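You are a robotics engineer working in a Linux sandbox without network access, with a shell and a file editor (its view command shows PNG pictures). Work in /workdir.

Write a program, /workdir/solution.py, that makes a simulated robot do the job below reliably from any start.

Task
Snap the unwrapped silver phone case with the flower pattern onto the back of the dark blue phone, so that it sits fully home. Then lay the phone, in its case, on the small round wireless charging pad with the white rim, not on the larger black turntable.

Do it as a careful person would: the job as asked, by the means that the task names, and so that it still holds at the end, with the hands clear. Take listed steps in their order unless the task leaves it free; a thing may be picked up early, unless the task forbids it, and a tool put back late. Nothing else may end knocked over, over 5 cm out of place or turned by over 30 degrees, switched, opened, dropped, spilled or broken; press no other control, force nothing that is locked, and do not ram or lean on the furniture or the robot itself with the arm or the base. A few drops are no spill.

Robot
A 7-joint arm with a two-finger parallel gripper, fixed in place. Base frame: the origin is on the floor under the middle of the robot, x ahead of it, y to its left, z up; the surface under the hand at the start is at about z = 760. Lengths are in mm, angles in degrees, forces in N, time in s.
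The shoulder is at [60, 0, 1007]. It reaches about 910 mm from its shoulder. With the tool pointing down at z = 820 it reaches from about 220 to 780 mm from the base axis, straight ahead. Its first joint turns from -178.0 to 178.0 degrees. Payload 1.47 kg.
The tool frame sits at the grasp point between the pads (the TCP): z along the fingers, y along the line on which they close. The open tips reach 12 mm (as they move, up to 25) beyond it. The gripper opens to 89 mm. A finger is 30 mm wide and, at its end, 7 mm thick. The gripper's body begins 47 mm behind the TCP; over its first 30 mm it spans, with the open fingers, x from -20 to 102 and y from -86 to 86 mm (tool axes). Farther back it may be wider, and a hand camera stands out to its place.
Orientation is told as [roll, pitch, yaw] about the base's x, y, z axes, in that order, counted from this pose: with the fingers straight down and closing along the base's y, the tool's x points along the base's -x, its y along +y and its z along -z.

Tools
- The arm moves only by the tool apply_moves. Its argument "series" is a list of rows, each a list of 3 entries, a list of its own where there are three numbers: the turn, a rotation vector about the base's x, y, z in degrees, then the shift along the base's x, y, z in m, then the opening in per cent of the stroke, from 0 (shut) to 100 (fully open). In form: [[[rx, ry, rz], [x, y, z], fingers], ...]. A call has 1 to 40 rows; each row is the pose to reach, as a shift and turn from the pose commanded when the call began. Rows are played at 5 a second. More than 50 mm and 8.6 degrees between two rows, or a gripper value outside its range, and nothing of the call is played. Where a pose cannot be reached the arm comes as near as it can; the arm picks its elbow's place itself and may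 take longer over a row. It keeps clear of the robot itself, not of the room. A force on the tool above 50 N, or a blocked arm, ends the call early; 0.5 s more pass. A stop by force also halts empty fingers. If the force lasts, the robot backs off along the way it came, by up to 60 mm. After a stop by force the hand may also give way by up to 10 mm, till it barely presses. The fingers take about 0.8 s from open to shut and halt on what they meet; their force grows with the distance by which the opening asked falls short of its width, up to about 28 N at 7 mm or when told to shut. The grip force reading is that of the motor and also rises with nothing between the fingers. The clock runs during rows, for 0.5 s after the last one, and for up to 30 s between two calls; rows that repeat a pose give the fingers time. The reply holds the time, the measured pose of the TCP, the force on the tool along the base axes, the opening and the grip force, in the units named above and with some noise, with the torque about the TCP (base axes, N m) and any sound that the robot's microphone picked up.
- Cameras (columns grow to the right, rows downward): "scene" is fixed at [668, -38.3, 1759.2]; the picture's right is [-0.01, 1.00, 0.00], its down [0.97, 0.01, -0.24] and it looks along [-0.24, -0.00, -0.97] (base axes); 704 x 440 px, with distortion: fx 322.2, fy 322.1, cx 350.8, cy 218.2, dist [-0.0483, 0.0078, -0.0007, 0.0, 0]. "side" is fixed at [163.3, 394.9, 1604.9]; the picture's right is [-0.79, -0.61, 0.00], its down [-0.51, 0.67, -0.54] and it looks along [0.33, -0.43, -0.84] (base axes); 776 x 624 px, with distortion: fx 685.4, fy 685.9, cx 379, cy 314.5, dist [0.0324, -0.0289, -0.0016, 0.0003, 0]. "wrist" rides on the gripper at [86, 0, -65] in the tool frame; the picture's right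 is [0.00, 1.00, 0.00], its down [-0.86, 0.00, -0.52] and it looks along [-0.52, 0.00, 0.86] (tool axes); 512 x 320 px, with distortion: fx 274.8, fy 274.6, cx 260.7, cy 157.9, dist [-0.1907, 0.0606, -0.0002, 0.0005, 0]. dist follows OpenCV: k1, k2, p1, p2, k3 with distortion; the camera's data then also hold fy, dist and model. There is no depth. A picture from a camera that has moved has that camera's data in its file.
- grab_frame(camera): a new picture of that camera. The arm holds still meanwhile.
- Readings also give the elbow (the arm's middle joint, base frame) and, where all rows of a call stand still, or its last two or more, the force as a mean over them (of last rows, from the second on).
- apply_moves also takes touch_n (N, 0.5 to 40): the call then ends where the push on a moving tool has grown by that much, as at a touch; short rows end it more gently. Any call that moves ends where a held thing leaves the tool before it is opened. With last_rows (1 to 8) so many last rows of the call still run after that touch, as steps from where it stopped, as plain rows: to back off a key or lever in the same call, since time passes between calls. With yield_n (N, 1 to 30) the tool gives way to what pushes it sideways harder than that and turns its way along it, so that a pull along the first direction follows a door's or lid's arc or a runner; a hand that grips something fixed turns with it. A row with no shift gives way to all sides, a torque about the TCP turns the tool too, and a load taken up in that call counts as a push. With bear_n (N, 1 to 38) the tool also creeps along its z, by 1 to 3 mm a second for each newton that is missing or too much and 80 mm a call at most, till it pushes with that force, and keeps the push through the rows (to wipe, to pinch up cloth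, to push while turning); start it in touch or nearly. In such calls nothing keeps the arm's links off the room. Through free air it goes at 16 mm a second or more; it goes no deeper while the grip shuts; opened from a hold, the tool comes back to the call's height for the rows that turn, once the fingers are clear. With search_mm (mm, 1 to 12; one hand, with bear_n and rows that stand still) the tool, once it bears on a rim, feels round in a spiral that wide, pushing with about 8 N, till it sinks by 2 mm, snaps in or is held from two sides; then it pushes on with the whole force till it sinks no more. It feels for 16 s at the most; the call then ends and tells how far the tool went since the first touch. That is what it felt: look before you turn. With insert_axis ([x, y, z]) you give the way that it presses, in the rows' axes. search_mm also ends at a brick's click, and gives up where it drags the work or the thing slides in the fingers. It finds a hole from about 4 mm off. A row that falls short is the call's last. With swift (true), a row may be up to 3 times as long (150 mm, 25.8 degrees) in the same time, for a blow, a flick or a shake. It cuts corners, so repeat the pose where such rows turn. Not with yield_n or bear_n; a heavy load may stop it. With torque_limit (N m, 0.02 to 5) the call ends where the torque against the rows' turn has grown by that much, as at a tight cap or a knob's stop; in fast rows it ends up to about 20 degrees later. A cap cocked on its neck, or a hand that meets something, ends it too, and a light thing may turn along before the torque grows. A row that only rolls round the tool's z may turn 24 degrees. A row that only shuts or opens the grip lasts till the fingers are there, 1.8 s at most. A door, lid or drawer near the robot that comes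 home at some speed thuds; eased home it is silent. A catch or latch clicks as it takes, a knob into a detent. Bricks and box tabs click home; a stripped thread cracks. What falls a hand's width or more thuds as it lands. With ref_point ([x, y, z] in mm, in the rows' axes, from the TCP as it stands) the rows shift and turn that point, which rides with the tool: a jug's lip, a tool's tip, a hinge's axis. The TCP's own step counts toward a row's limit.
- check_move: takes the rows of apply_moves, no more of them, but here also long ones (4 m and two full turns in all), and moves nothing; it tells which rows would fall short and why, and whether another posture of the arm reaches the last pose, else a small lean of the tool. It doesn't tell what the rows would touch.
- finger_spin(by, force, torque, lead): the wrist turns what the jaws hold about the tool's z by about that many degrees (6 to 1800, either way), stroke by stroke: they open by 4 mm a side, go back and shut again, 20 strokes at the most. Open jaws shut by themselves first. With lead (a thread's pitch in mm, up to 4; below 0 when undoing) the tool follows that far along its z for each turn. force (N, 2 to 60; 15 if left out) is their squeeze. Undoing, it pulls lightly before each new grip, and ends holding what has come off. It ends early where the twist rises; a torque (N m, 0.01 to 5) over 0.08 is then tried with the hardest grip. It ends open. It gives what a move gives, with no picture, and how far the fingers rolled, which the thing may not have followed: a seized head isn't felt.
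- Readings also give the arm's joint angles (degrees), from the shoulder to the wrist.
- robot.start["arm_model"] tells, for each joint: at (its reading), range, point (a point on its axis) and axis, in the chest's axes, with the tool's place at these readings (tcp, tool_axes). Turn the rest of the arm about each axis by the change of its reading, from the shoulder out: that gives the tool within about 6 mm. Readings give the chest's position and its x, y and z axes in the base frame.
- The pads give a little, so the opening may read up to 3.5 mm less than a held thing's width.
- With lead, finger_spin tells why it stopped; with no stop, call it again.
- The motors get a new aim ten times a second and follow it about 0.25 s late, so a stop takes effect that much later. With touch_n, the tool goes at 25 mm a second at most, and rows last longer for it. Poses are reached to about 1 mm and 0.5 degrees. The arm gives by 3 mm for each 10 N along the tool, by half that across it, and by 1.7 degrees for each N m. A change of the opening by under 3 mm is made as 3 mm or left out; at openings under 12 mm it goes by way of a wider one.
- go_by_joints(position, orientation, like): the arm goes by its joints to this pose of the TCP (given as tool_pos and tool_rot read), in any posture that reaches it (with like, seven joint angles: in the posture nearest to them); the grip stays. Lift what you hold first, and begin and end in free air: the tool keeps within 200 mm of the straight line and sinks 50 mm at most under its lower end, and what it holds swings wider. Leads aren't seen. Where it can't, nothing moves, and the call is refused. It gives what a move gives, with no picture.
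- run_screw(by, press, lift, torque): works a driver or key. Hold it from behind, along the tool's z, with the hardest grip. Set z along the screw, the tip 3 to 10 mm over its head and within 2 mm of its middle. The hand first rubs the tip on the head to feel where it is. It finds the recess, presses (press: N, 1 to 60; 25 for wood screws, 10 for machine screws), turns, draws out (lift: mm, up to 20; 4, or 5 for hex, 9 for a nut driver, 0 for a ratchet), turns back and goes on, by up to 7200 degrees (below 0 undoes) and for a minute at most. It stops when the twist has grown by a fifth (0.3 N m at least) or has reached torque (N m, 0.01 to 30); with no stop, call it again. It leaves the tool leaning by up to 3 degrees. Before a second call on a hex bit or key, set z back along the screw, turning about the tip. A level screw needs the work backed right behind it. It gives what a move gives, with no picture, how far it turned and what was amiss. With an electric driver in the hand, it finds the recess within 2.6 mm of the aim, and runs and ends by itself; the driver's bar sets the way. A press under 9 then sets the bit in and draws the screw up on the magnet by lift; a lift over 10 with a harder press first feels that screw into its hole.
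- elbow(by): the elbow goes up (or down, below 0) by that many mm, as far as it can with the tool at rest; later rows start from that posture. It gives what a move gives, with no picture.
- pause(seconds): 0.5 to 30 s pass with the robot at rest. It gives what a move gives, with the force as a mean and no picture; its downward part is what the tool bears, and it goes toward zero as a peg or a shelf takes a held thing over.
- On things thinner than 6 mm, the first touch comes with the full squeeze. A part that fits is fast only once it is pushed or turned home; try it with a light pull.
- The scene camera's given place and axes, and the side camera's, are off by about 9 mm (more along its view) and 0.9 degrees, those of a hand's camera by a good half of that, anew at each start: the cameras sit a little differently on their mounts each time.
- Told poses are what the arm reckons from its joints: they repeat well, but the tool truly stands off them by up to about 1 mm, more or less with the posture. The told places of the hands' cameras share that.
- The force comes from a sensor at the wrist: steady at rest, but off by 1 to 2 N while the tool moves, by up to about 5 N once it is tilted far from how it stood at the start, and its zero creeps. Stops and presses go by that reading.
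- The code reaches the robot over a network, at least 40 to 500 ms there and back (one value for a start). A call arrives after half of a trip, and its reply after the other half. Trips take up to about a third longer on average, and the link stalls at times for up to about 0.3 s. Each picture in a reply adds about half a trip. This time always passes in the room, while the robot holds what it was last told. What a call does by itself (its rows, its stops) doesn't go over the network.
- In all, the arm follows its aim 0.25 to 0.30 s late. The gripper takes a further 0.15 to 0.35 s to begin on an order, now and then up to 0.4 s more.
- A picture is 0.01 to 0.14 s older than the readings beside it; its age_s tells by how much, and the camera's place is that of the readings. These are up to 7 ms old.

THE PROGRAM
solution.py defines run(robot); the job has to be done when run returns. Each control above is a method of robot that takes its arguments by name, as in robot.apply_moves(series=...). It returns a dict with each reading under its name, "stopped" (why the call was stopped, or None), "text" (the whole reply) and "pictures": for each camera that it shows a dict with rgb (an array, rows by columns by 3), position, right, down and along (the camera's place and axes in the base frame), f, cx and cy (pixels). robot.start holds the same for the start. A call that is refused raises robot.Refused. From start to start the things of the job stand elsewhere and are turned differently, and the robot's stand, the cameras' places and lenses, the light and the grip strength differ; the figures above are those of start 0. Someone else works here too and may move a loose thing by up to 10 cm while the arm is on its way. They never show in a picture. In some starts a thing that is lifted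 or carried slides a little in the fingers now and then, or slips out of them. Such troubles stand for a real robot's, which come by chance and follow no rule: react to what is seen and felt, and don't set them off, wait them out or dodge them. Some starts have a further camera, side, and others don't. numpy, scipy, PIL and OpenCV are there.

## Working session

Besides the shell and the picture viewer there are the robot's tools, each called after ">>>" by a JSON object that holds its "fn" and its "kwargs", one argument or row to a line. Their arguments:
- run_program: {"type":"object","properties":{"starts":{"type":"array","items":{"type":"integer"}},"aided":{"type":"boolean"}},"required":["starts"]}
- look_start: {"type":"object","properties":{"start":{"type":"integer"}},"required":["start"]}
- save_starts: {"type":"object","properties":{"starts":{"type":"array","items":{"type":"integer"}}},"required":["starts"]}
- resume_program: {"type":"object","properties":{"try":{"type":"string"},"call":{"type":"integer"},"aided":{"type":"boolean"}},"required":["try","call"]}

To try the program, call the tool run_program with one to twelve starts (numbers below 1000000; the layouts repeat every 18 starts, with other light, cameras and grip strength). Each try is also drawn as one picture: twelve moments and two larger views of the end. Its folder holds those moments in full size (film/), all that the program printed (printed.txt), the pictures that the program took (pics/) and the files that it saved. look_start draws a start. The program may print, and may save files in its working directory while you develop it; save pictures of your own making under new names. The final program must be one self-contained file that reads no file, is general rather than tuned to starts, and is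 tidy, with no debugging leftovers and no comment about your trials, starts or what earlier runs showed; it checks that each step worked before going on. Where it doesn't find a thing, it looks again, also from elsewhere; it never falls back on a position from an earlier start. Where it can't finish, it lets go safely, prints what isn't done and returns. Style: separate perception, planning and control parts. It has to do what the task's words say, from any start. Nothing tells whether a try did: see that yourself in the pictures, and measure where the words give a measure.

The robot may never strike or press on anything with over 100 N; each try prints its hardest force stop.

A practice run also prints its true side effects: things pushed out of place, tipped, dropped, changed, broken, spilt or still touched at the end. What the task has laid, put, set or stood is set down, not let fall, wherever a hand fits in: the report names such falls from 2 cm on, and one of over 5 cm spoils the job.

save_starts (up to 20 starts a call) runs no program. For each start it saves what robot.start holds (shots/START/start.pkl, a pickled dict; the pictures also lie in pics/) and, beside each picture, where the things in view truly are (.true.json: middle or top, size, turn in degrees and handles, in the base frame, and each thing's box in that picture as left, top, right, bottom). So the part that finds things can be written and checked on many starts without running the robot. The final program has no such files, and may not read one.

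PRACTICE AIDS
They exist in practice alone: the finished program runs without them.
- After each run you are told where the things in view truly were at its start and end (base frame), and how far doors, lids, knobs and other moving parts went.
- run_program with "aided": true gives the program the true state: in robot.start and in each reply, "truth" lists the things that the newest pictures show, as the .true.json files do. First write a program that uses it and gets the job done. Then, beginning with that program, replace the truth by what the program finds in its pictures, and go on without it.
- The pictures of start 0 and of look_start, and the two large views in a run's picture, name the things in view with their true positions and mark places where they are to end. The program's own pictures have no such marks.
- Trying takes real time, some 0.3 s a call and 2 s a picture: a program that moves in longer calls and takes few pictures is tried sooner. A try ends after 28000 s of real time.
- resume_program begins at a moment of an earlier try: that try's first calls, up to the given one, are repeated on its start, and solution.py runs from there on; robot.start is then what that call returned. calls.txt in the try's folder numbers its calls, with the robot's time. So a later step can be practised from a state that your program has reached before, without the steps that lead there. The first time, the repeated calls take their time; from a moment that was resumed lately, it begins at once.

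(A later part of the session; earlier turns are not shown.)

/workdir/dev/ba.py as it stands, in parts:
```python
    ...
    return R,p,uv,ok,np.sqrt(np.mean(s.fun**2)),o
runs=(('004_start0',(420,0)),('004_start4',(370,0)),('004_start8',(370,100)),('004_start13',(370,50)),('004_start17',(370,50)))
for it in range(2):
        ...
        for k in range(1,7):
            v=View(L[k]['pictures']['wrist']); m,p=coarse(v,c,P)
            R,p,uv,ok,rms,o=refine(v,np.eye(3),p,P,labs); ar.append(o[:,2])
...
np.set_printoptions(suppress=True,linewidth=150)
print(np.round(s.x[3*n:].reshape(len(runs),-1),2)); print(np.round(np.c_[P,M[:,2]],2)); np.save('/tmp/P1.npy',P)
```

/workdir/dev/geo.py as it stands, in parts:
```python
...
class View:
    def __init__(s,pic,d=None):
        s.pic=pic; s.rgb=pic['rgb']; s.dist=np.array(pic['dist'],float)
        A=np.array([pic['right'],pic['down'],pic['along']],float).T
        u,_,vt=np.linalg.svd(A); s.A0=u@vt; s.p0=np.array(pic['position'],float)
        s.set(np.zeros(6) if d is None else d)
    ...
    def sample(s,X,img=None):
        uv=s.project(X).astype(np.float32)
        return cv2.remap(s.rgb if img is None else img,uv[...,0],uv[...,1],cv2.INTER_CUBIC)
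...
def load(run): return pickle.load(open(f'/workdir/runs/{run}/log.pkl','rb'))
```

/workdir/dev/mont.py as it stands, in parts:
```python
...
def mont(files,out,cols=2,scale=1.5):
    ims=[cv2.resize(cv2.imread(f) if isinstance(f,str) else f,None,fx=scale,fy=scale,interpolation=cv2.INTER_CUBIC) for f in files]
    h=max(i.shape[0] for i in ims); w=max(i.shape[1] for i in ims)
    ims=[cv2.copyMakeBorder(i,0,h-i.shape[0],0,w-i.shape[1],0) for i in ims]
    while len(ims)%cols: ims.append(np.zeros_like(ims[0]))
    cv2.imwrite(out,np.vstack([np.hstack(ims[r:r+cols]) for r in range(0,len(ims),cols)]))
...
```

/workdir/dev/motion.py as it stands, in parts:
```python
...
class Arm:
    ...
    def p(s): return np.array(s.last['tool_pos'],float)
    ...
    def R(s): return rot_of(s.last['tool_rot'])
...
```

View /tmp/m.png

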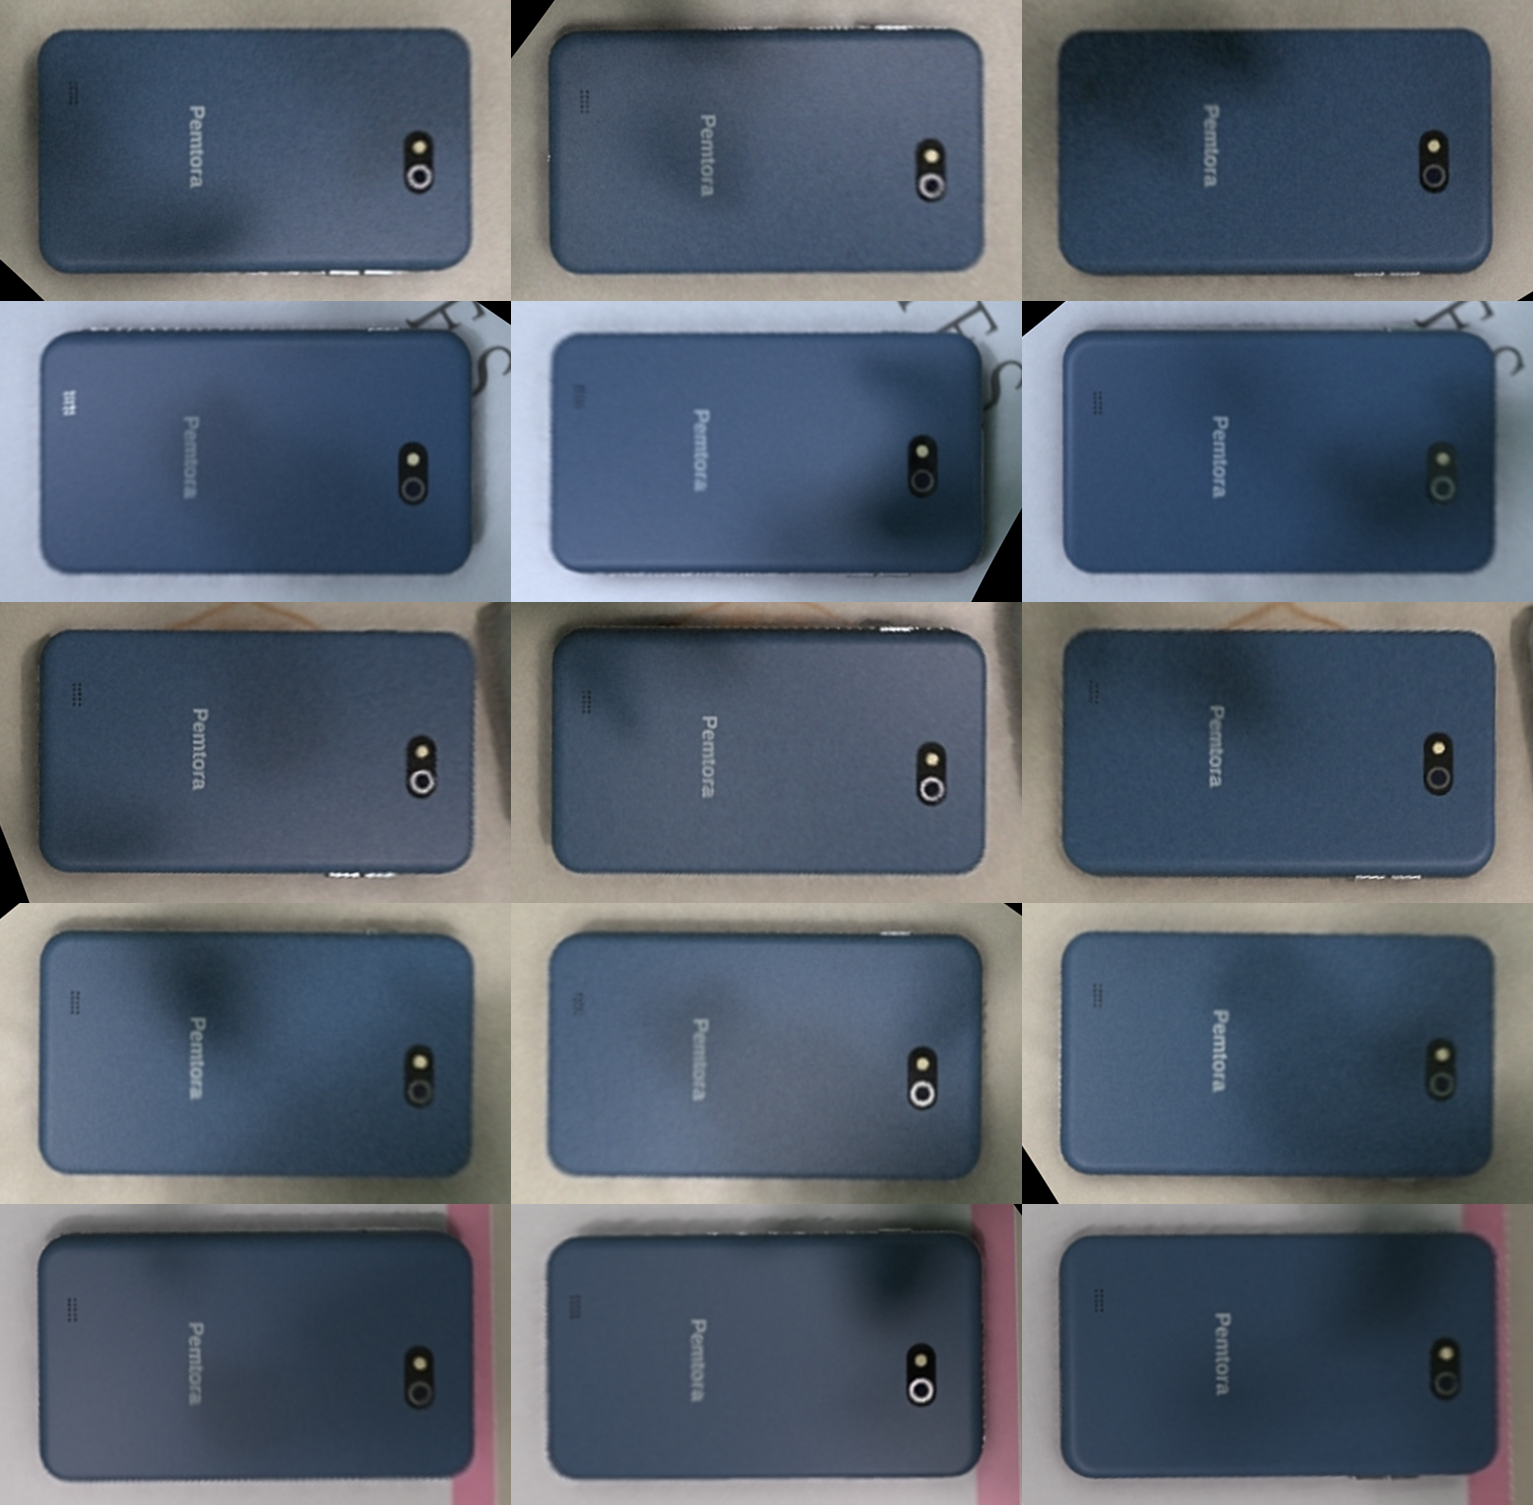

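```bash
cd /workdir; cat > /tmp/a.py <<'E'
import sys; sys.path.insert(0,'dev')
from geo import *
np.set_printoptions(suppress=True,linewidth=150)
D={'004_start0':([5.41,-2.56,10.25,0.45,0.45,-0.17],(374,202),78),'004_start4':([0.35,-1.06,9.15,-0.04,0.53,-0.16],(617,224),-120),'004_start8':([-4.22,-1.6,0.18,-0.36,0.24,-0.33],(536,96),81),'004_start13':([-0.32,3.75,-5.24,0.19,-0.24,0.06],(311,400),-164),'004_start17':([1.54,-7.3,-3.96,-0.29,0.1,0.2],(578,234),179)}
def outline(a,b,r,step=1.5):
    pts=[];nr=[]
    for k,(sx,sy) in enumerate(((1,1),(-1,1),(-1,-1),(1,-1))):
        c=np.array([sx*(a-r),sy*(b-r)])
        for t in np.radians(90*k+np.arange(4.5,90,9)):
            n=np.array([np.cos(t),np.sin(t)]); pts.append(c+r*n); nr.append(n)
    for s in (1,-1):
        for x in np.arange(-60,61,step): pts.append([x,s*b]); nr.append([0,s])
        for y in np.arange(-30,31,step): pts.append([s*a,y]); nr.append([s,0])
    return np.c_[pts,np.zeros(len(pts))],np.c_[nr,np.zeros(len(pts))]
def sdf(q,a,b,r):
    d=abs(q[:,:2])-[a-r,b-r]; return np.linalg.norm(np.maximum(d,0),axis=1)+np.minimum(d.max(1),0)-r
Rz=lambda y:Rot.from_euler('z',y,degrees=True).as_matrix()
def edges(v,x,z,w=2.5):
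    P,N=outline(72.2,40.7,10); R=Rz(x[2]); t=np.arange(-w,w+.01,0.1); p=np.array([x[0],x[1],z])
    T=np.cross([0,0,1],N)
    red=v.rgb[...,0].astype(np.float32)
    g=sum(v.sample((P[:,None]+N[:,None]*t[:,None]+T[:,None]*o)@R.T+p,red) for o in (-0.6,0,0.6))/3
    d=np.gradient(cv2.GaussianBlur(g,(15,1),2.5),axis=1)
    k=d.argmax(1); ok=(k>2)&(k<len(t)-3)
    X=(P+N*t[k][:,None])@R.T+p
    return (X-v.p)[ok]
def hit(v,rays,x,z): return (v.p+rays*((z-v.p[2])/rays[:,2])[:,None]-[x[0],x[1],0])@Rz(x[2])
for run,(d,c,y) in D.items():
    L=load(run); V=[View(L[k]['pictures']['wrist'],np.array(d)) for k in (7,8,9,10)]
    x=np.array([*c,y+90.]); E=[edges(v,x,766) for v in V]
    s=least_squares(lambda p:np.concatenate([sdf(hit(v,e,p,p[3]),*p[4:]) for v,e in zip(V,E)]),[*x,766,72,41,10],loss='cauchy',f_scale=0.2)
    print(run,np.round(s.x,2),np.round(np.median(abs(s.fun)),3))
    for v,e in zip(V,E):
        u=least_squares(lambda p:sdf(hit(v,e,p,765.3),72.2,40.75,10),x,loss='cauchy',f_scale=0.2)
        w=least_squares(lambda p:sdf(hit(v,e,p,p[3]),72.2,40.75,10),[*x,765],loss='cauchy',f_scale=0.2)
        print('    ',np.round(u.x-s.x[:3],2),len(e),np.round(np.median(abs(u.fun)),3),np.round(w.x-s.x[:4],2))
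E
python3 /tmp/a.py
```

```text
004_start0 [374.36 202.13 168.33 766.41  72.15  40.5   10.85] 0.156
     [-0.32 -0.42  0.06] 284 0.159 [-0.25 -0.21  0.01 -0.66]
     [ 0.02  0.39 -0.03] 284 0.144 [-0.28  0.06 -0.02 -0.29]
     [-0.62 -0.38  0.08] 284 0.159 [-0.6  -0.11  0.03 -0.53]
     [ 0.87 -0.54 -0.1 ] 284 0.269 [ 0.54  0.36  0.01 -0.13]
004_start4 [617.26 223.78 -30.02 766.46  71.76  40.54  10.7 ] 0.148
     [-0.72 -0.3  -0.07] 284 0.15 [-0.47 -0.14 -0.04 -0.8 ]
     [-0.62  0.56  0.  ] 284 0.15 [-1.81  1.25  0.09 -2.63]
     [-0.61 -0.58 -0.04] 284 0.086 [-0.52 -0.54 -0.03 -1.04]
     [ 0.23 -0.58  0.02] 284 0.114 [ 0.19 -0.36  0.05 -0.81]
004_start8 [535.29  96.03 170.76 765.77  72.51  40.79  11.14] 0.191
     [ 0.32 -0.37  0.02] 284 0.13 [ 0.32 -0.37  0.01 -0.51]
     [-0.6   0.48  0.  ] 284 0.238 [-0.04 -0.44 -0.02  0.6 ]
     [-0.84  0.19  0.06] 284 0.103 [-0.62  0.2   0.07 -0.29]
     [ 0.32 -0.55 -0.04] 284 0.234 [ 0.25  0.06 -0.04  0.17]
004_start13 [310.7  399.82 -74.51 765.89  72.25  40.69  10.95] 0.136
     [-0.17 -0.11 -0.02] 284 0.169 [ 0.18 -0.03  0.03  0.17]
     [-1.09  0.2  -0.02] 284 0.251 [-0.35  0.37 -0.06  0.48]
     [-0.1  -0.1   0.05] 284 0.158 [ 0.14 -0.01  0.06  0.01]
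     [ 0.13 -0.08 -0.03] 284 0.108 [ 0.01 -0.06 -0.04 -0.25]
004_start17 [577.94 234.07 269.48 766.99  72.06  40.89  11.33] 0.233
     [ 0.01  0.2  -0.01] 284 0.851 [0.9  1.02 0.   1.18]
     [-0.85  0.25 -0.03] 284 0.194 [-0.48  0.47 -0.09 -0.68]
     [-0.35  0.09  0.07] 284 0.839 [ 0.48 -0.46  0.07  1.  ]
     [-0.1   0.2  -0.01] 284 0.11 [-0.09  0.19 -0.01 -1.73]
```

```bash
cd /workdir; cat > dev/p1_base.py <<'E'
"""Snap the silver flower case onto the blue phone, then lay the phone on the charging pad.

Lengths are in mm, angles in degrees, forces in N. A pose is a 4 x 4 matrix in the base frame.
The frames of the case and of the phone sit in the middle of their backs, with x towards the
head (the camera end) and z out of the back.
"""
from functools import lru_cache

import cv2
import numpy as np
from scipy.optimize import least_squares
from scipy.spatial.transform import Rotation

# ======================================================================================
# The things of the job, and geometry
# ======================================================================================

TABLE_Z = 760.0
CASE_HALF = (74.5, 43.0)
CASE_HEIGHT = 11.5
CASE_WINDOW = (53.0, -3.5)       # middle of the camera cut-out
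PHONE_HALF = (72.2, 40.7)
PHONE_HEIGHT = 9.0
PHONE_CORNER = 11.0
PHONE_WINDOW = (54.3, -3.7)      # middle of the black camera window
PAD_RADIUS = 45.0
PAD_FACE_RADIUS = 39.5           # the grey face inside the white rim
PAD_HEIGHT = 9.0

# The petals printed on the case, as ellipses: x, y, half axes, direction.
PETALS = np.array([
PETALS_HERE
])
PETAL_POINTS = np.c_[PETALS[:, :2], np.zeros(len(PETALS))]


def pose(position=(0, 0, 0), turn=(0, 0, 0)):
    """A pose from a position and a rotation vector."""
    result = np.eye(4)
    result[:3, :3] = Rotation.from_rotvec(turn, degrees=True).as_matrix()
    result[:3, 3] = position
    return result


def flat_pose(x, y, z, heading):
    return pose((x, y, z), (0, 0, heading))


def transform(frame, points):
    return np.asarray(points, float) @ frame[:3, :3].T + frame[:3, 3]


def inverse(frame):
    return np.linalg.inv(frame)


def heading_of(frame):
    return np.degrees(np.arctan2(frame[1, 0], frame[0, 0]))


def tilt_of(frame):
    return np.degrees(np.arccos(np.clip(frame[2, 2], -1, 1)))


def turn_of(frame):
    return Rotation.from_matrix(frame[:3, :3]).as_rotvec(degrees=True)


def levelled(frame, z=None):
    return flat_pose(*frame[:2, 3], frame[2, 3] if z is None else z, heading_of(frame))


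def raised(frame, height):
    return pose((0, 0, height)) @ frame


def wrap(angle):
    return (angle + 180) % 360 - 180


def difference(a, b):
    """Distance and angle between two poses."""
    return np.linalg.norm(a[:3, 3] - b[:3, 3]), np.linalg.norm(turn_of(inverse(a) @ b))


def grid(half_x, half_y, step):
    """Points of the plane z = 0, laid out like a picture: x along the columns, y down the rows."""
    x, y = np.meshgrid(np.arange(-half_x, half_x + 1e-6, step),
                       np.arange(-half_y, half_y + 1e-6, step))
    return np.stack([x, y, np.zeros_like(x)], axis=-1)


def box_distance(points, half, corner=0.0):
    """Signed distance of points from a rectangle with rounded corners."""
    beyond = np.abs(points[..., :2]) - np.subtract(half, corner)
    return (np.linalg.norm(np.maximum(beyond, 0), axis=-1)
            + np.minimum(beyond.max(axis=-1), 0) - corner)


def box_outline(half, corner, step):
    """Points and outward normals round a rectangle with rounded corners."""
    inner = np.subtract(half, corner)
    angles = np.arange(step / corner / 2, 2 * np.pi, step / corner)
    arcs = np.c_[np.cos(angles), np.sin(angles)]
    points, normals = list(np.sign(arcs) * inner + corner * arcs), list(arcs)
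    for side in (1, -1):
        for x in np.arange(-inner[0] + step / 2, inner[0], step):
            points.append((x, side * half[1]))
            normals.append((0, side))
        for y in np.arange(-inner[1] + step / 2, inner[1], step):
            points.append((side * half[0], y))
            normals.append((side, 0))
    zeros = np.zeros(len(points))
    return np.c_[points, zeros], np.c_[normals, zeros]


E
cat > dev/p2_see.py <<'E'
# ======================================================================================
# Perception
# ======================================================================================

class View:
    """A picture with its camera. `mount` corrects the told pose of the camera."""

    def __init__(self, picture, mount=None):
        self.rgb = np.asarray(picture["rgb"], np.float32)[..., :3]
        self.focal = np.array([picture["f"], picture.get("fy", picture["f"])])
        self.centre = np.array([picture["cx"], picture["cy"]])
        self.dist = np.asarray(picture.get("dist", np.zeros(5)), float)
        axes = np.array([picture["right"], picture["down"], picture["along"]]).T
        self.told = pose(picture["position"], Rotation.from_matrix(axes).as_rotvec(degrees=True))
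        self.camera = self.told if mount is None else self.told @ mount
        self.eye = self.camera[:3, 3]

    def project(self, points, camera=None):
        camera = self.camera if camera is None else camera
        local = (points - camera[:3, 3]) @ camera[:3, :3]
        depth = np.maximum(local[..., 2], 1.0)
        x, y = np.clip(local[..., 0] / depth, -2, 2), np.clip(local[..., 1] / depth, -2, 2)
        k1, k2, p1, p2, k3 = self.dist
        r2 = x * x + y * y
        gain = np.maximum(1 + r2 * (k1 + r2 * (k2 + r2 * k3)), 0.6)
        bent = np.stack([x * gain + 2 * p1 * x * y + p2 * (r2 + 2 * x * x),
                         y * gain + p1 * (r2 + 2 * y * y) + 2 * p2 * x * y], axis=-1)
        return bent * self.focal + self.centre

    def shows(self, points, margin=2):
        pixels = self.project(points)
        size = np.array(self.rgb.shape[1::-1])
        return np.all((pixels >= margin) & (pixels <= size - 1 - margin), axis=-1)

    def sample(self, points):
        """The colours at a two-dimensional array of points."""
        pixels = self.project(points).astype(np.float32)
        return cv2.remap(self.rgb, pixels[..., 0], pixels[..., 1], cv2.INTER_CUBIC,
                         borderMode=cv2.BORDER_REPLICATE).clip(0, 255)

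    def pixel_size(self, point):
        return np.linalg.norm(np.asarray(point) - self.eye) / self.focal[0]

    def cast(self, points, z):
        """Where the rays through these points meet the height z."""
        rays = points - self.eye
        return self.eye + rays * ((z - self.eye[2]) / rays[..., 2])[..., None]


def blur(image, sigma):
    return cv2.GaussianBlur(image.astype(np.float32), (0, 0), max(sigma, 0.3))


def best_matches(score_at, headings, points, count, spacing=40):
    """The best separate peaks (score, pose) of score maps over the given points and headings."""
    scores = np.array([score_at(heading) for heading in headings])
    best, which = scores.max(axis=0), scores.argmax(axis=0)
    peaks = []
    for _ in range(count):
        at = np.unravel_index(best.argmax(), best.shape)
        peaks.append((float(best[at]), flat_pose(*points[at], headings[which[at]])))
        best[np.linalg.norm(points - points[at], axis=-1) < spacing] = -1
    return peaks


def correlate(image, kernel):
    return cv2.filter2D(image, -1, kernel.astype(np.float32), borderType=cv2.BORDER_REPLICATE)


def masked_match(image, pattern, mask, floor):
    """Normalised correlation with a pattern inside a mask. `floor` mutes blank parts."""
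    weight = mask / mask.sum()
    pattern = pattern - (pattern * weight).sum()
    pattern = pattern / np.sqrt((pattern ** 2 * weight).sum())
    variance = correlate(image ** 2, weight) - correlate(image, weight) ** 2
    return correlate(image, pattern * weight) / np.sqrt(np.maximum(variance, 0) + floor ** 2)


def edges_along(view, points, normals, reach, signal):
    """The innermost clear rise of signal(rgb) along each normal: its point, and whether found."""
    step = min(reach / 25, 0.4)
    offsets = np.arange(-reach, reach + 1e-6, step)
    lines = points[:, None] + normals[:, None] * offsets[:, None]
    along = np.cross((0, 0, 1), normals)[:, None]
    profile = np.mean([signal(view.sample(lines + along * s)) for s in (-0.6, 0, 0.6)], axis=0)
    width = max(0.5 * view.pixel_size(points.mean(axis=0)), 0.3) / step
    smooth = cv2.GaussianBlur(profile, (int(6 * width) | 1, 1), width)
    slope = np.gradient(smooth, axis=1)
    inner = slope[:, 1:-1]
    peaks = ((inner >= slope[:, :-2]) & (inner > slope[:, 2:])
             & (inner > 0.5 * slope.max(axis=1, keepdims=True)))
    index = peaks.argmax(axis=1) + 1
    rows = np.arange(len(points))
    rise = smooth[rows, np.minimum(index + int(2 * width), len(offsets) - 1)] \
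        - smooth[rows, np.maximum(index - int(2 * width), 0)]
    found = peaks.any(axis=1) & (rise > 0.08)
    found &= view.shows(lines[:, 0]) & view.shows(lines[:, -1])
    return lines[rows, index], found


def log_red(rgb):
    return np.log(rgb[..., 0] + 12)


# ---- the case, known by its print ----------------------------------------------------

PRINT_STEP = 0.4
PRINT_GRID = grid(72, 40, PRINT_STEP)


def petal_distances(points):
    """Rough signed distance of points from each petal."""
    result = []
    for x, y, a, b, direction in PETALS:
        local = transform(inverse(flat_pose(x, y, 0, direction)), points)
        scaled = np.hypot(local[..., 0] / a, local[..., 1] / b)
        result.append(np.where(scaled < 0.5, -b / 2, np.hypot(local[..., 0], local[..., 1])
                               * (1 - 1 / np.maximum(scaled, 0.5))))
    return np.array(result)


@lru_cache(maxsize=None)
def petal_windows(margin):
    """For each petal, the cells of PRINT_GRID within the margin that are nearest to it."""
    distances = petal_distances(PRINT_GRID)
    owner = np.where(distances.min(axis=0) < margin, distances.argmin(axis=0), -1)
    return [np.nonzero(owner == i) for i in range(len(PETALS))]


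@lru_cache(maxsize=None)
def print_pattern(heading, step):
    """The print seen from above at a heading, and the part of the back to compare."""
    points = transform(flat_pose(0, 0, 0, -heading), grid(78, 78, step))
    ink = np.clip(0.5 - petal_distances(points).min(axis=0) / step, 0, 1)
    mask = box_distance(points, (66, 36), 8) < 0
    return ink, mask & (box_distance(points - (*CASE_WINDOW, 0), (10, 17)) > 0)


def ink_and_ground(view, points, step):
    """Brightness at the points, and the brightness that the silver would have without print."""
    shade = blur(view.sample(points)[..., 1:].mean(axis=-1), 0.3 / step)
    size = int(14 / step) | 1
    disc = cv2.getStructuringElement(cv2.MORPH_ELLIPSE, (size, size))
    return shade, cv2.morphologyEx(shade, cv2.MORPH_CLOSE, disc)


def match_print(view, frame, half, headings, count=1, step=2):
    """The best matches (score, pose) of the print in the plane of a frame, near its origin."""
    local = grid(*half, step)
    points = transform(frame, local)
    shade, ground = ink_and_ground(view, points, step)
    dark = blur(np.clip(1 - shade / (ground + 4), 0, 0.5) * view.shows(points), 1.2 / step)
    softness = np.hypot(1.2, 0.5 * view.pixel_size(frame[:3, 3])) / step

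    def score_at(heading):
        ink, mask = print_pattern(heading, step)
        return masked_match(dark, blur(ink, softness), mask, 0.025)

    return [(score, frame @ at) for score, at in best_matches(score_at, headings, local, count)]


def petal_pixels(view, case, margin):
    """Where the petals' middles are in the picture, near to where this pose has them."""
    shade, ground = ink_and_ground(view, transform(case, PRINT_GRID), PRINT_STEP)
    middles, seen = PETAL_POINTS.copy(), np.zeros(len(PETALS), bool)
    for i, window in enumerate(petal_windows(margin)):
        silver, ink = ground[window], np.percentile(shade[window], 10)
        darkness = (silver - shade[window]) / np.maximum(silver - ink, 1)
        weight = np.clip((darkness - 0.35) / 0.3, 0, 1)
        area = weight.sum() * PRINT_STEP ** 2 / (np.pi * PETALS[i, 2] * PETALS[i, 3])
        if 0.55 < area < 1.6 and ink < 0.87 * np.median(silver):
            middles[i], seen[i] = weight @ PRINT_GRID[window] / weight.sum(), True
    points = transform(case, middles)
    return view.project(points), seen & view.shows(points, margin=10)


def fit_print(view, case):
    """Refine a near pose of the case in all six freedoms: (pose, pixels, seen), or None."""
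    for margin in (3.0, 3.0, 2.0, 1.3, 1.3):
        pixels, seen = petal_pixels(view, case, margin)
        if seen.sum() < 10:
            return None

        def misfit(x):
            moved = case @ pose(x[:3], x[3:])
            return (view.project(transform(moved, PETAL_POINTS[seen])) - pixels[seen]).ravel()

        fit = least_squares(misfit, np.zeros(6), loss="soft_l1", f_scale=0.3)
        case = case @ pose(fit.x[:3], fit.x[3:])
    seen[seen] = np.linalg.norm(fit.fun.reshape(-1, 2), axis=1) < 0.7
    return (case, pixels, seen) if seen.sum() >= 12 else None


def track_case(view, guess):
    """The case near a guessed pose, as fit_print gives it, or None."""
    found = fit_print(view, guess)
    if found:
        return found
    matches = [match for dz in (0, 8, -8, 16) for match in
               match_print(view, guess @ pose((0, 0, dz)), (130, 130), range(0, 360, 4))]
    for score, case in sorted(matches, key=lambda match: -match[0])[:2]:
        found = fit_print(view, case) if score > 0.3 else None
        if found:
            return found
    return None


def fit_mount(sightings, case):
    """The hand camera's mount error from sightings (view, pixels, seen) of the lying case.

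    Gives the correction, the pose of the case and the remaining misfit in pixels.
    """
    def misfit(x):
        mount, points = pose(x[:3], x[3:6]), transform(flat_pose(*x[6:]), PETAL_POINTS)
        return np.concatenate([(view.project(points[seen], view.told @ mount) - pixels[seen]).ravel()
                               for view, pixels, seen in sightings])

    start = np.r_[np.zeros(6), case[:3, 3], heading_of(case)]
    fit = least_squares(misfit, start, loss="soft_l1", f_scale=0.3)
    return pose(fit.x[:3], fit.x[3:6]), flat_pose(*fit.x[6:]), np.sqrt(np.mean(fit.fun ** 2))


# ---- the bare phone, known by its colour, outline and camera window --------------------

OUTLINE_DEPTH = 2.8              # the phone's visible outline lies this far under its back


def match_phone(view, frame, half, count=1, step=2):
    """The best matches (score, pose) of a phone-sized, steel blue patch; head or tail is open."""
    local = grid(*half, step)
    points = transform(frame, local)
    visible = view.shows(points)
    colour = np.log(blur(view.sample(points), 0.7) + 8)
    colour -= np.median(np.log(view.rgb[::4, ::4].reshape(-1, 3) + 8), axis=0)
    blue, green = colour[..., 2] - colour[..., 0], colour[..., 1] - colour[..., 0]
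    contrast = np.clip(blue - 0.5 * colour[..., 0], -0.5, 1.2) * visible

    def score_at(heading):
        near = transform(flat_pose(0, 0, 0, -heading), grid(96, 96, step))
        distance = box_distance(near, PHONE_HALF, PHONE_CORNER)
        body = (distance < -3) / (distance < -3).sum()
        sides = []
        for axis, sign in ((0, 1), (0, -1), (1, 1), (1, -1)):
            side = (sign * near[..., axis] > PHONE_HALF[axis] - 12) \
                & (np.abs(near[..., 1 - axis]) < PHONE_HALF[1 - axis] - 12)
            inside, outside = side & (distance < 0), side & (distance > 0) & (distance < 10)
            sides.append(correlate(contrast, inside / inside.sum() - outside / outside.sum()))
        blueness = correlate(blue, body)
        hue = correlate(green, body) / np.maximum(blueness, 0.05)
        return ((np.min(sides, axis=0) + np.mean(sides, axis=0)) / 2 * visible
                * np.clip(blueness / 0.35, 0, 1) * np.exp(-((hue - 0.48) / 0.3) ** 2))

    peaks = best_matches(score_at, range(0, 180, 4), local, count)
    return [(score, frame @ at) for score, at in peaks]


def fit_phone(views, phone, hidden=None, reaches=(7.0, 3.0, 2.0)):
    """Refine a near pose of the lying phone on its outline: (pose, share that agrees).

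    hidden(view, points) tells which points something in the hand covers.
    """
    points, normals = box_outline(PHONE_HALF, PHONE_CORNER, 1.5)
    z = phone[2, 3] - OUTLINE_DEPTH
    x = np.r_[phone[:2, 3], heading_of(phone)]
    for reach in reaches:
        frame, edges, looked = flat_pose(*x[:2], z, x[2]), [], 0
        for view in views:
            at, out = transform(frame, points), normals @ frame[:3, :3].T
            found_at, found = edges_along(view, at, out, reach, log_red)
            clear = np.ones(len(at), bool)
            for end in (at - reach * out, at + reach * out):
                clear &= view.shows(end) & (True if hidden is None else ~hidden(view, end))
            edges.append(found_at[found & clear])
            looked += clear.sum()
        edges = np.concatenate(edges)
        if len(edges) < 30:
            return phone, 0.0

        def misfit(v):
            local = transform(inverse(flat_pose(*v[:2], z, v[2])), edges)
            return box_distance(local, PHONE_HALF, PHONE_CORNER)

        fit = least_squares(misfit, x, loss="cauchy", f_scale=reach / 6)
        x = fit.x
    return flat_pose(*x[:2], phone[2, 3], x[2]), (np.abs(fit.fun) < 0.9).sum() / looked


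def window_darkness(view, phone):
    """How much darker than the blue round it the place of the camera window is (0 to 1)."""
    local = grid(12, 18, 0.5)
    points = transform(phone @ pose((*PHONE_WINDOW, 0)), local)
    if not view.shows(points).all():
        return 0.0
    blue = view.sample(points)[..., 2]
    distance = box_distance(local, (4.8, 10.3), 4.8)
    return 1 - np.percentile(blue[distance < -0.5], 35) / np.median(blue[(distance > 2) & (distance < 6)])


def orient_phone(views, phone):
    """The pose with x towards the camera window, or None if neither end shows one."""
    ends = [phone, phone @ pose(turn=(0, 0, 180))]
    darkness = [max(window_darkness(view, end) for view in views) for end in ends]
    head = int(np.argmax(darkness))
    return ends[head] if darkness[head] > max(0.25, darkness[1 - head] + 0.15) else None


# ---- the charging pad, known by its size, grey face and white rim ----------------------

def match_pad(view, frame, half, count=1, step=2):
    """The best matches (score, pose) of the pad in the plane of a frame."""
    local = grid(*half, step)
    points = transform(frame, local)
    red = blur(log_red(view.sample(points)), 0.5)
    near = grid(60, 60, step)
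    radius, bearing = np.hypot(near[..., 0], near[..., 1]), np.arctan2(near[..., 1], near[..., 0])
    sectors = []
    for sector in range(8):
        part = ((bearing + np.pi) // (np.pi / 4)) % 8 == sector
        rim = part & (radius > PAD_FACE_RADIUS) & (radius < PAD_RADIUS)
        face = part & (radius > 26) & (radius < PAD_FACE_RADIUS - 2)
        around = part & (radius > PAD_RADIUS + 1) & (radius < PAD_RADIUS + 7)
        over_face = correlate(red, rim / rim.sum() - face / face.sum())
        over_table = correlate(red, rim / rim.sum() - around / around.sum())
        sectors.append(np.minimum(over_face, 0.3) + np.clip(over_table, -1, 0.1))
    score = np.sort(sectors, axis=0)[:4].mean(axis=0) * view.shows(points)
    return [(value, frame @ at) for value, at in best_matches(lambda _: score, [0], local, count)]


def fit_pad(view, pad):
    """Refine a near pose of the pad on the inner edge of its rim, or None."""
    angles = np.radians(np.arange(0, 360, 4))
    normals = np.c_[np.cos(angles), np.sin(angles), np.zeros(len(angles))]
    x = np.r_[pad[:2, 3], PAD_FACE_RADIUS]
    for reach in (6.0, 3.0):
        points = np.r_[x[:2], pad[2, 3]] + x[2] * normals
        edges, found = edges_along(view, points, normals, reach, log_red)
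        if found.sum() < 45:
            return None
        fit = least_squares(lambda v: np.linalg.norm(edges[found, :2] - v[:2], axis=1) - v[2],
                            x, loss="cauchy", f_scale=0.5)
        x = fit.x
    round_enough = (np.abs(fit.fun) < 1).sum() >= 45 and abs(x[2] - PAD_FACE_RADIUS) < 3
    return flat_pose(*x[:2], pad[2, 3], 0) if round_enough else None


E
python3 - <<'E'
import numpy as np
P=np.load('/tmp/P1.npy')
it=[f"({x:.2f}, {y:.2f}, {a:.1f}, {b:.1f}, {t:.0f})," for x,y,a,b,t in P]
s='\n'.join('    '+' '.join(it[i:i+3]) for i in range(0,len(it),3))
b=open('/workdir/dev/p1_base.py').read().replace('PETALS_HERE',s); open('/workdir/dev/p1_base.py','w').write(b)
E
cat > dev/lib.py <<'E'
import pickle,json,time,glob,os
exec(open('/workdir/dev/p1_base.py').read()+open('/workdir/dev/p2_see.py').read())
np.set_printoptions(suppress=True,linewidth=170,precision=2)
def load(run): return pickle.load(open(f'/workdir/runs/{run}/log.pkl','rb'))
def xyh(T): return np.r_[T[:3,3],heading_of(T)]
E
cat > dev/t_coarse.py <<'E'
import sys; exec(open('/workdir/dev/lib.py').read())
for i in map(int,sys.argv[1:]):
    s=pickle.load(open(f'shots/{i}/start.pkl','rb')); T={}
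    for c in s['pictures']:
        for t in json.load(open(f'shots/{i}/pics/000_{c}.true.json'))['things']: T[t['name']]=t
    pad=np.array(T['charging pad']['top']); ph=np.array(T['phone']['centre']); ca=pad-[430,30,0]
    line=f'{i:2d}'
    for c in ('scene','side'):
        v=View(s['pictures'][c]); t0=time.time()
        for nm,m,tr in (('C',match_print(v,flat_pose(520,150,771,0),(440,560),range(0,360,6),2),ca),('P',match_phone(v,flat_pose(520,150,767,0),(440,560),2),ph),('D',match_pad(v,flat_pose(520,150,769,0),(440,560),2),pad)):
            line+=f' {nm} {m[0][0]:.2f}/{m[1][0]:.2f} e{np.linalg.norm(m[0][1][:2,3]-tr[:2]):4.0f}'
        line+=f' {time.time()-t0:.1f}s |'
    print(line)
E
python3 dev/t_coarse.py $(seq 0 17)
```

```text
 0 C 0.85/0.44 e  15 P 0.55/0.11 e  20 D 0.19/0.17 e  21 5.1s | C 0.88/0.41 e   9 P 0.89/0.17 e   7 D 0.12/0.12 e 386 5.3s |
 1 C 0.84/0.42 e  10 P 0.66/0.12 e   8 D 0.13/0.11 e  18 5.1s | C 0.84/0.41 e  10 P 0.87/0.20 e   8 D 0.12/0.08 e 372 4.9s |
 2 C 0.88/0.41 e  13 P 0.72/0.18 e  10 D 0.22/0.13 e 706 4.9s | C 0.84/0.39 e  16 P 0.90/0.24 e   9 D 0.10/0.09 e 444 5.0s |
 3 C 0.87/0.41 e  22 P 0.52/0.14 e  24 D 0.12/0.10 e 556 5.0s | C 0.86/0.39 e   6 P 0.81/0.19 e   2 D 0.16/0.14 e 433 4.9s |
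 4 C 0.86/0.40 e   9 P 0.67/0.14 e   9 D 0.09/0.09 e 376 4.8s | C 0.87/0.39 e  12 P 0.70/0.24 e  15 D 0.18/0.14 e 686 4.7s |
 5 C 0.87/0.39 e  20 P 0.64/0.15 e  23 D 0.18/0.13 e  11 4.5s | C 0.86/0.39 e  10 P 0.91/0.17 e   9 D 0.20/0.18 e 413 4.5s |
 6 C 0.85/0.45 e   6 P 0.62/0.12 e   8 D 0.12/0.11 e 371 4.6s | C 0.84/0.42 e   6 P 0.65/0.18 e   6 D 0.12/0.09 e 390 4.5s |
 7 C 0.85/0.43 e  16 P 0.74/0.18 e  15 D 0.20/0.15 e 619 4.5s | C 0.88/0.41 e   6 P 0.86/0.20 e   3 D 0.14/0.11 e 434 4.5s |
 8 C 0.83/0.41 e  18 P 0.60/0.16 e  16 D 0.14/0.13 e 698 4.5s | C 0.88/0.44 e  13 P 0.94/0.18 e  15 D 0.14/0.12 e 430 4.6s |
 9 C 0.87/0.40 e  12 P 0.60/0.13 e   9 D 0.11/0.09 e 403 4.6s | C 0.85/0.41 e  11 P 0.84/0.19 e  11 D 0.16/0.12 e 542 4.7s |
10 C 0.87/0.41 e  14 P 0.62/0.12 e  14 D 0.12/0.10 e 400 4.7s | C 0.88/0.39 e  10 P 0.90/0.18 e   6 D 0.15/0.13 e 454 4.7s |
11 C 0.40/0.40 e 524 P 0.74/0.13 e  16 D 0.13/0.13 e 394 4.5s | C 0.86/0.39 e  10 P 0.79/0.21 e  18 D 0.15/0.10 e 821 4.5s |
12 C 0.88/0.42 e  14 P 0.65/0.25 e  17 D 0.13/0.12 e 525 4.6s | C 0.87/0.40 e  16 P 0.90/0.20 e  16 D 0.14/0.12 e 448 4.5s |
13 C 0.84/0.43 e  15 P 0.76/0.12 e  11 D 0.17/0.13 e 539 4.4s | C 0.83/0.42 e  25 P 0.93/0.18 e  19 D 0.16/0.13 e 658 4.5s |
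14 C 0.87/0.45 e   6 P 0.57/0.13 e   4 D 0.10/0.10 e 471 4.4s | C 0.86/0.43 e  19 P 0.91/0.20 e  15 D 0.15/0.14 e 447 4.5s |
15 C 0.86/0.42 e  16 P 0.78/0.15 e  18 D 0.18/0.13 e 427 4.6s | C 0.86/0.40 e   2 P 0.82/0.20 e   5 D 0.12/0.11 e 432 4.3s |
16 C 0.87/0.40 e  10 P 0.63/0.12 e  12 D 0.20/0.11 e 579 4.4s | C 0.87/0.39 e  16 P 0.76/0.16 e  13 D 0.10/0.07 e 381 4.5s |
17 C 0.85/0.39 e  16 P 0.64/0.16 e  19 D 0.19/0.10 e 522 4.5s | C 0.85/0.40 e   7 P 0.84/0.20 e   7 D 0.09/0.08 e 621 4.4s |
```

```bash
cd /workdir; cat > /tmp/a.py <<'E'
import sys; exec(open('/workdir/dev/lib.py').read()); sys.path.insert(0,'dev'); from mont import mont
ims=[]
for i in range(0,18,2):
    s=pickle.load(open(f'shots/{i}/start.pkl','rb')); T={t['name']:t for t in json.load(open(f'shots/{i}/pics/000_scene.true.json'))['things']}
    for c in ('scene','side'):
        ims.append(View(s['pictures'][c]).sample(grid(85,85,1)+T['charging pad']['top'])[...,::-1].astype(np.uint8))
D={'004_start0':([5.41,-2.56,10.25,0.45,0.45,-0.17],(850,30)),'004_start4':([0.35,-1.06,9.15,-0.04,0.53,-0.16],(800,30)),'004_start8':([-4.22,-1.6,0.18,-0.36,0.24,-0.33],(800,130)),'004_start13':([-0.32,3.75,-5.24,0.19,-0.24,0.06],(800,80)),'004_start17':([1.54,-7.3,-3.96,-0.29,0.1,0.2],(800,80))}
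for run,(d,c) in D.items():
    v=View(load(run)[11]['pictures']['wrist'],pose(d[:3],d[3:])); g=grid(85,85,1); im=v.sample(g+[*c,769]); ims.append(im[...,::-1].astype(np.uint8))
    p=fit_pad(v,flat_pose(*c,769,0)); print(None if p is None else xyh(p))
    if run[-1] in '04':
        r=np.hypot(g[...,0],g[...,1]); print(np.array([im[(r>=k-1)&(r<k+1)].mean(0) for k in range(2,58,2)]).T.round(0))
mont(ims,'/tmp/m.png',8,1)
E
python3 /tmp/a.py
```

```text
None
[[125. 123. 120. 116. 107. 103. 103. 104. 139. 103. 101. 101. 100. 100.  99.  98.  98.  97.  97.  96. 105. 152. 156. 152. 106. 110. 122. 129.]
 [133. 130. 128. 124. 116. 113. 113. 114. 144. 112. 112. 111. 110. 110. 109. 108. 108. 107. 107. 106. 112. 154. 156. 152. 104. 107. 119. 126.]
 [131. 128. 127. 124. 117. 114. 114. 114. 141. 113. 113. 112. 111. 111. 110. 109. 109. 108. 107. 107. 111. 147. 148. 143.  95.  97. 108. 114.]]
[799.74  29.   769.     0.  ]
[[108. 111. 108. 103.  96.  92.  92.  98. 117.  95.  90.  90.  89.  89.  88.  88.  87.  87.  86.  85. 101. 134. 140. 128.  96.  98. 109. 115.]
 [124. 126. 123. 119. 112. 109. 109. 114. 132. 111. 107. 106. 106. 105. 104. 104. 103. 103. 102. 101. 115. 145. 150. 137. 101. 103. 114. 120.]
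 [134. 136. 134. 130. 124. 121. 121. 125. 142. 123. 119. 119. 118. 117. 116. 116. 115. 114. 114. 112. 124. 152. 155. 141. 102. 103. 114. 120.]]
None
None
None
```

View /tmp/m.png

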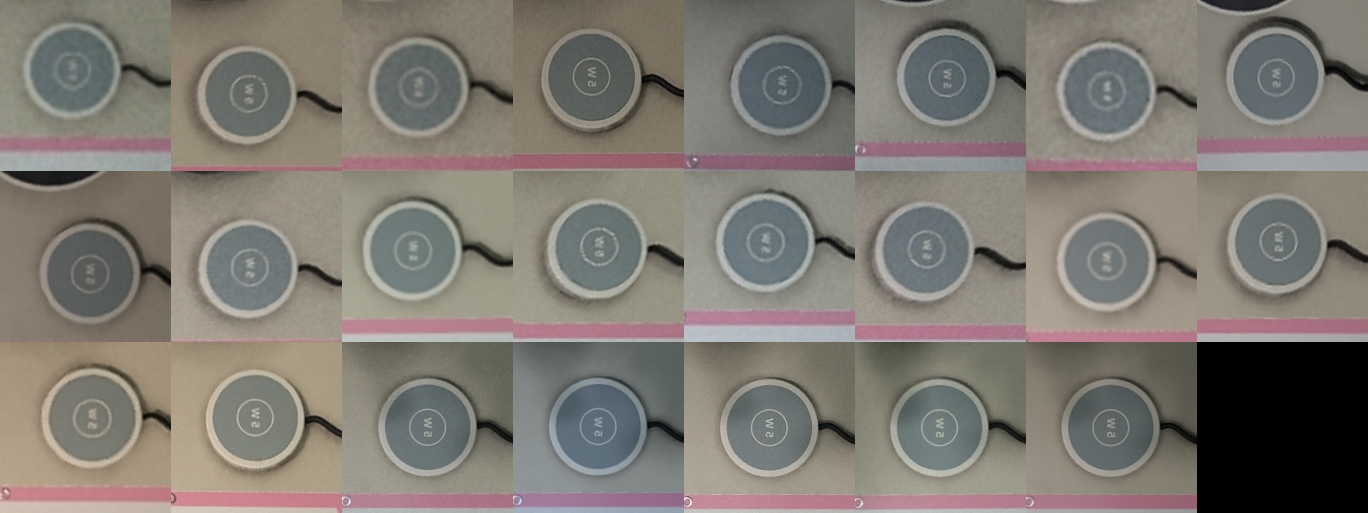

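```bash
cd /workdir; sed -i 's/^PAD_RADIUS = 45.0/PAD_RADIUS = 49.0/; s/^PAD_FACE_RADIUS = 39.5/PAD_FACE_RADIUS = 42.5/' dev/p1_base.py; python3 /tmp/a.py | grep -v '^.\['; cat > /tmp/b.py <<'E'
import sys; exec(open('/workdir/dev/lib.py').read())
for i in range(18):
    s=pickle.load(open(f'shots/{i}/start.pkl','rb')); T={t['name']:t for t in json.load(open(f'shots/{i}/pics/000_scene.true.json'))['things']}
    line=str(i)
    for c in ('scene','side'):
        m=match_pad(View(s['pictures'][c]),flat_pose(520,150,769,0),(440,560),2); line+=f" {m[0][0]:.2f}/{m[1][0]:.2f} e{np.linalg.norm(m[0][1][:3,3]-T['charging pad']['top']):4.0f}"
    print(line,end=' | ')
E
python3 /tmp/b.py
```

```text
[850.27  29.74 769.     0.  ]
[799.74  29.   769.     0.  ]
[799.93 130.26 769.     0.  ]
[799.11  80.27 769.     0.  ]
[799.34  80.21 769.     0.  ]
0 0.40/0.14 e  20 0.39/0.16 e  11 | 1 0.40/0.12 e  20 0.36/0.15 e  11 | 2 0.40/0.24 e  10 0.39/0.12 e  11 | 3 0.40/0.10 e  20 0.39/0.15 e   3 | 4 0.40/0.09 e  12 0.40/0.16 e  10 | 5 0.40/0.14 e  11 0.39/0.21 e  13 | 6 0.40/0.12 e   8 0.39/0.13 e  11 | 7 0.40/0.15 e  13 0.37/0.15 e   6 | 8 0.40/0.14 e  18 0.39/0.16 e  13 | 9 0.40/0.16 e  12 0.40/0.13 e  10 | 10 0.40/0.09 e  17 0.38/0.14 e  10 | 11 0.40/0.19 e  22 0.39/0.12 e   8 | 12 0.40/0.10 e  15 0.38/0.14 e  15 | 13 0.40/0.16 e  22 0.38/0.16 e  24 | 14 0.40/0.18 e   7 0.39/0.18 e  15 | 15 0.40/0.18 e  16 0.37/0.13 e   0 | 16 0.40/0.16 e  12 0.40/0.11 e  10 | 17 0.40/0.23 e  16 0.38/0.14 e   3 | 
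```

```bash
cd /workdir; cat > dev/x_arm.py <<'E'
import pickle
np.set_printoptions(suppress=True,linewidth=170,precision=2)
DOWN=np.diag([-1.0,1.0,-1.0])
def xyh(T): return np.r_[T[:3,3],heading_of(T)]
def full(T): return np.r_[T[:3,3],turn_of(T)]
def tool_over(thing,height,lean=0,turn=0,x=0):
    return thing@pose((x,0,height),(0,0,turn))@pose(turn=(0,-lean,0))@pose(turn=(180,0,0))
class Arm:
    def __init__(s,robot):
        s.robot=robot; s.reading=robot.start; s.grip=100.; s.mount=None; s.log=[]; s.aim=s.tool
    @property
    def tool(s):
        T=pose(s.reading['tool_pos']); T[:3,:3]=Rotation.from_euler('xyz',s.reading['tool_rot'],degrees=True).as_matrix()@DOWN; return T
    def move(s,T,step=40,hold=0,base=None,tag=None,**kw):
        A=s.tool if base is None else base
        az=lambda F:np.degrees(np.arctan2(F[1,3],F[0,3]-60))
        j7=s.reading['joint angles'][6]
        r0=-j7+wrap(heading_of(A)-az(A)+j7); r1=wrap(heading_of(T)-az(T))
        if abs(wrap(heading_of(T)-heading_of(A)))<20: dh=wrap(heading_of(T)-heading_of(A))
        else: dh=r1+az(T)-r0-az(A)
        rest=turn_of(pose(turn=(0,0,-dh))@T@inverse(A)); d=T[:3,3]-A[:3,3]
        n=int(np.ceil(max(1,np.linalg.norm(d)/step,(abs(dh)+np.linalg.norm(rest))/8)))
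        rows=[[turn_of(pose(turn=(0,0,dh*k/n))@pose(turn=rest*k/n)).tolist(),(d*k/n/1000).tolist(),s.grip] for k in range(1,n+1)]
        s.reading=s.robot.apply_moves(series=rows+[rows[-1]]*hold,**kw)
        r=rows[-1]; s.aim=s.aim.copy(); s.aim[:3,:3]=pose(turn=r[0])[:3,:3]@s.aim[:3,:3]; s.aim[:3,3]+=d
        if s.reading['stopped']: s.aim=s.tool
        if tag: s.show(tag,T)
    def show(s,tag,T):
        l=s.reading; e=inverse(T)@s.tool
        extra=[x for x in l['text'].split('\n') if not x.startswith(('clock','tool_','ft_','grip_','joint','elbow','chest'))]
        print(tag,'z',l['tool_pos'][2],'err',np.round(np.r_[s.tool[:3,3]-T[:3,3],turn_of(s.tool@inverse(T))],1),'aimerr',np.round(s.tool[:3,3]-s.aim[:3,3],1),'F',l['ft_force'],'T',l['ft_torque'],'g',l['grip_width'],l['grip_force'],extra)
    def look(s,cam='wrist'):
        g=s.robot.grab_frame(camera=cam); d=dict(s.reading); d['pictures']=g['pictures']; d['mount']=s.mount; s.log.append(d)
        pickle.dump(s.log,open('log.pkl','wb'))
        return View(g['pictures'][cam],s.mount if cam=='wrist' else None)
def calibrate(a,robot):
    v=View(robot.start['pictures']['scene'])
    case=match_print(v,flat_pose(520,150,771,0),(440,560),range(0,360,6))[0][1]
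    phone=match_phone(v,flat_pose(520,150,767,0),(440,560))[0][1]
    T=tool_over(case,200)
    a.reading=robot.go_by_joints(position=T[:3,3].tolist(),orientation=Rotation.from_matrix(T[:3,:3]@DOWN).as_euler('xyz',degrees=True).tolist(),like=[0,-20,0,135,0,65,0]); a.aim=a.tool
    S=[]
    for h,turn in ((110,0),(70,-80),(55,0),(70,80)):
        a.move(tool_over(levelled(case,771.5),h,turn=turn)); v=a.look(); case,px,seen=track_case(v,case); S.append((v,px,seen))
    a.mount,case,rms=fit_mount(S,case); print('mount',full(a.mount),xyh(case),rms)
    return case,phone
def measure_phone(a,phone,z):
    phone=levelled(phone,z); az=np.degrees(np.arctan2(phone[1,3],phone[0,3]-60))
    if abs(wrap(heading_of(phone)-az))>90: phone=phone@pose(turn=(0,0,180))
    a.move(tool_over(phone,110)); v=a.look()
    sc,phone=match_phone(v,phone,(130,130))[0]; phone,q=fit_phone([v],phone); phone=orient_phone([v],phone); print('phone',sc,xyh(phone),q)
    a.move(tool_over(phone,70)); v=a.look(); phone,q=fit_phone([v],phone); print('phone',xyh(phone),q)
    return phone
E
cat > dev/e3.py <<'E'
def run(robot):
    a=Arm(robot)
    case,phone=calibrate(a,robot)
    phone=measure_phone(a,phone,case[2,3]-2.5)
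    a.move(tool_over(case,60),tag='over')
    for k in range(3): a.move(tool_over(case,22),tag='hover')
    c=fit_print(a.look(),case)[0]; print('case',full(c)); 
    g=tool_over(case,3.5); a.move(g,step=5,touch_n=4,tag='down'); a.move(g,tag='down2')
    c=fit_print(a.look(),case)[0]; print('in hand',full(inverse(a.tool)@c@pose(turn=(180,0,0))))
    a.grip=0; a.move(a.tool,hold=2,tag='shut')
    c=fit_print(a.look(),case)[0]; H=inverse(a.tool)@c; print('in hand',full(H@pose(turn=(180,0,0))))
    a.move(raised(a.tool,30),step=15,hold=2,tag='lift')
    c=fit_print(a.look(),a.tool@H)[0]; H=inverse(a.tool)@c; print('in hand',full(H@pose(turn=(180,0,0))))
    a.move(phone@pose((-14,0,45))@inverse(H),step=25,tag='carry')
    c=fit_print(a.look(),a.tool@H)[0]; H=inverse(a.tool)@c; print('in hand',full(H@pose(turn=(180,0,0))))
    for k in range(3): a.move(raised(phone,16)@inverse(H),tag='above')
    a.look()
    T=a.tool
    for k in range(16):
        d=2 if k<2 else 1.5
        a.move(raised(a.tool,-d),hold=2); a.show('step',T)
        if a.reading['ft_force'][2]>30: break
    c=fit_print(a.look(),a.tool@H)[0]; print('rel',full(inverse(phone)@c),'in hand',full(inverse(a.tool)@c@pose(turn=(180,0,0))))
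    a.grip=100; a.move(a.tool,hold=2,tag='open'); a.move(raised(a.tool,50),step=15,tag='up')
    c=fit_print(a.look(),c)[0]; print('rel',full(inverse(phone)@c))
    a.look('side')
E
cat dev/p1_base.py dev/p2_see.py dev/x_arm.py dev/e3.py > solution.py
```

```text
(no output)
```

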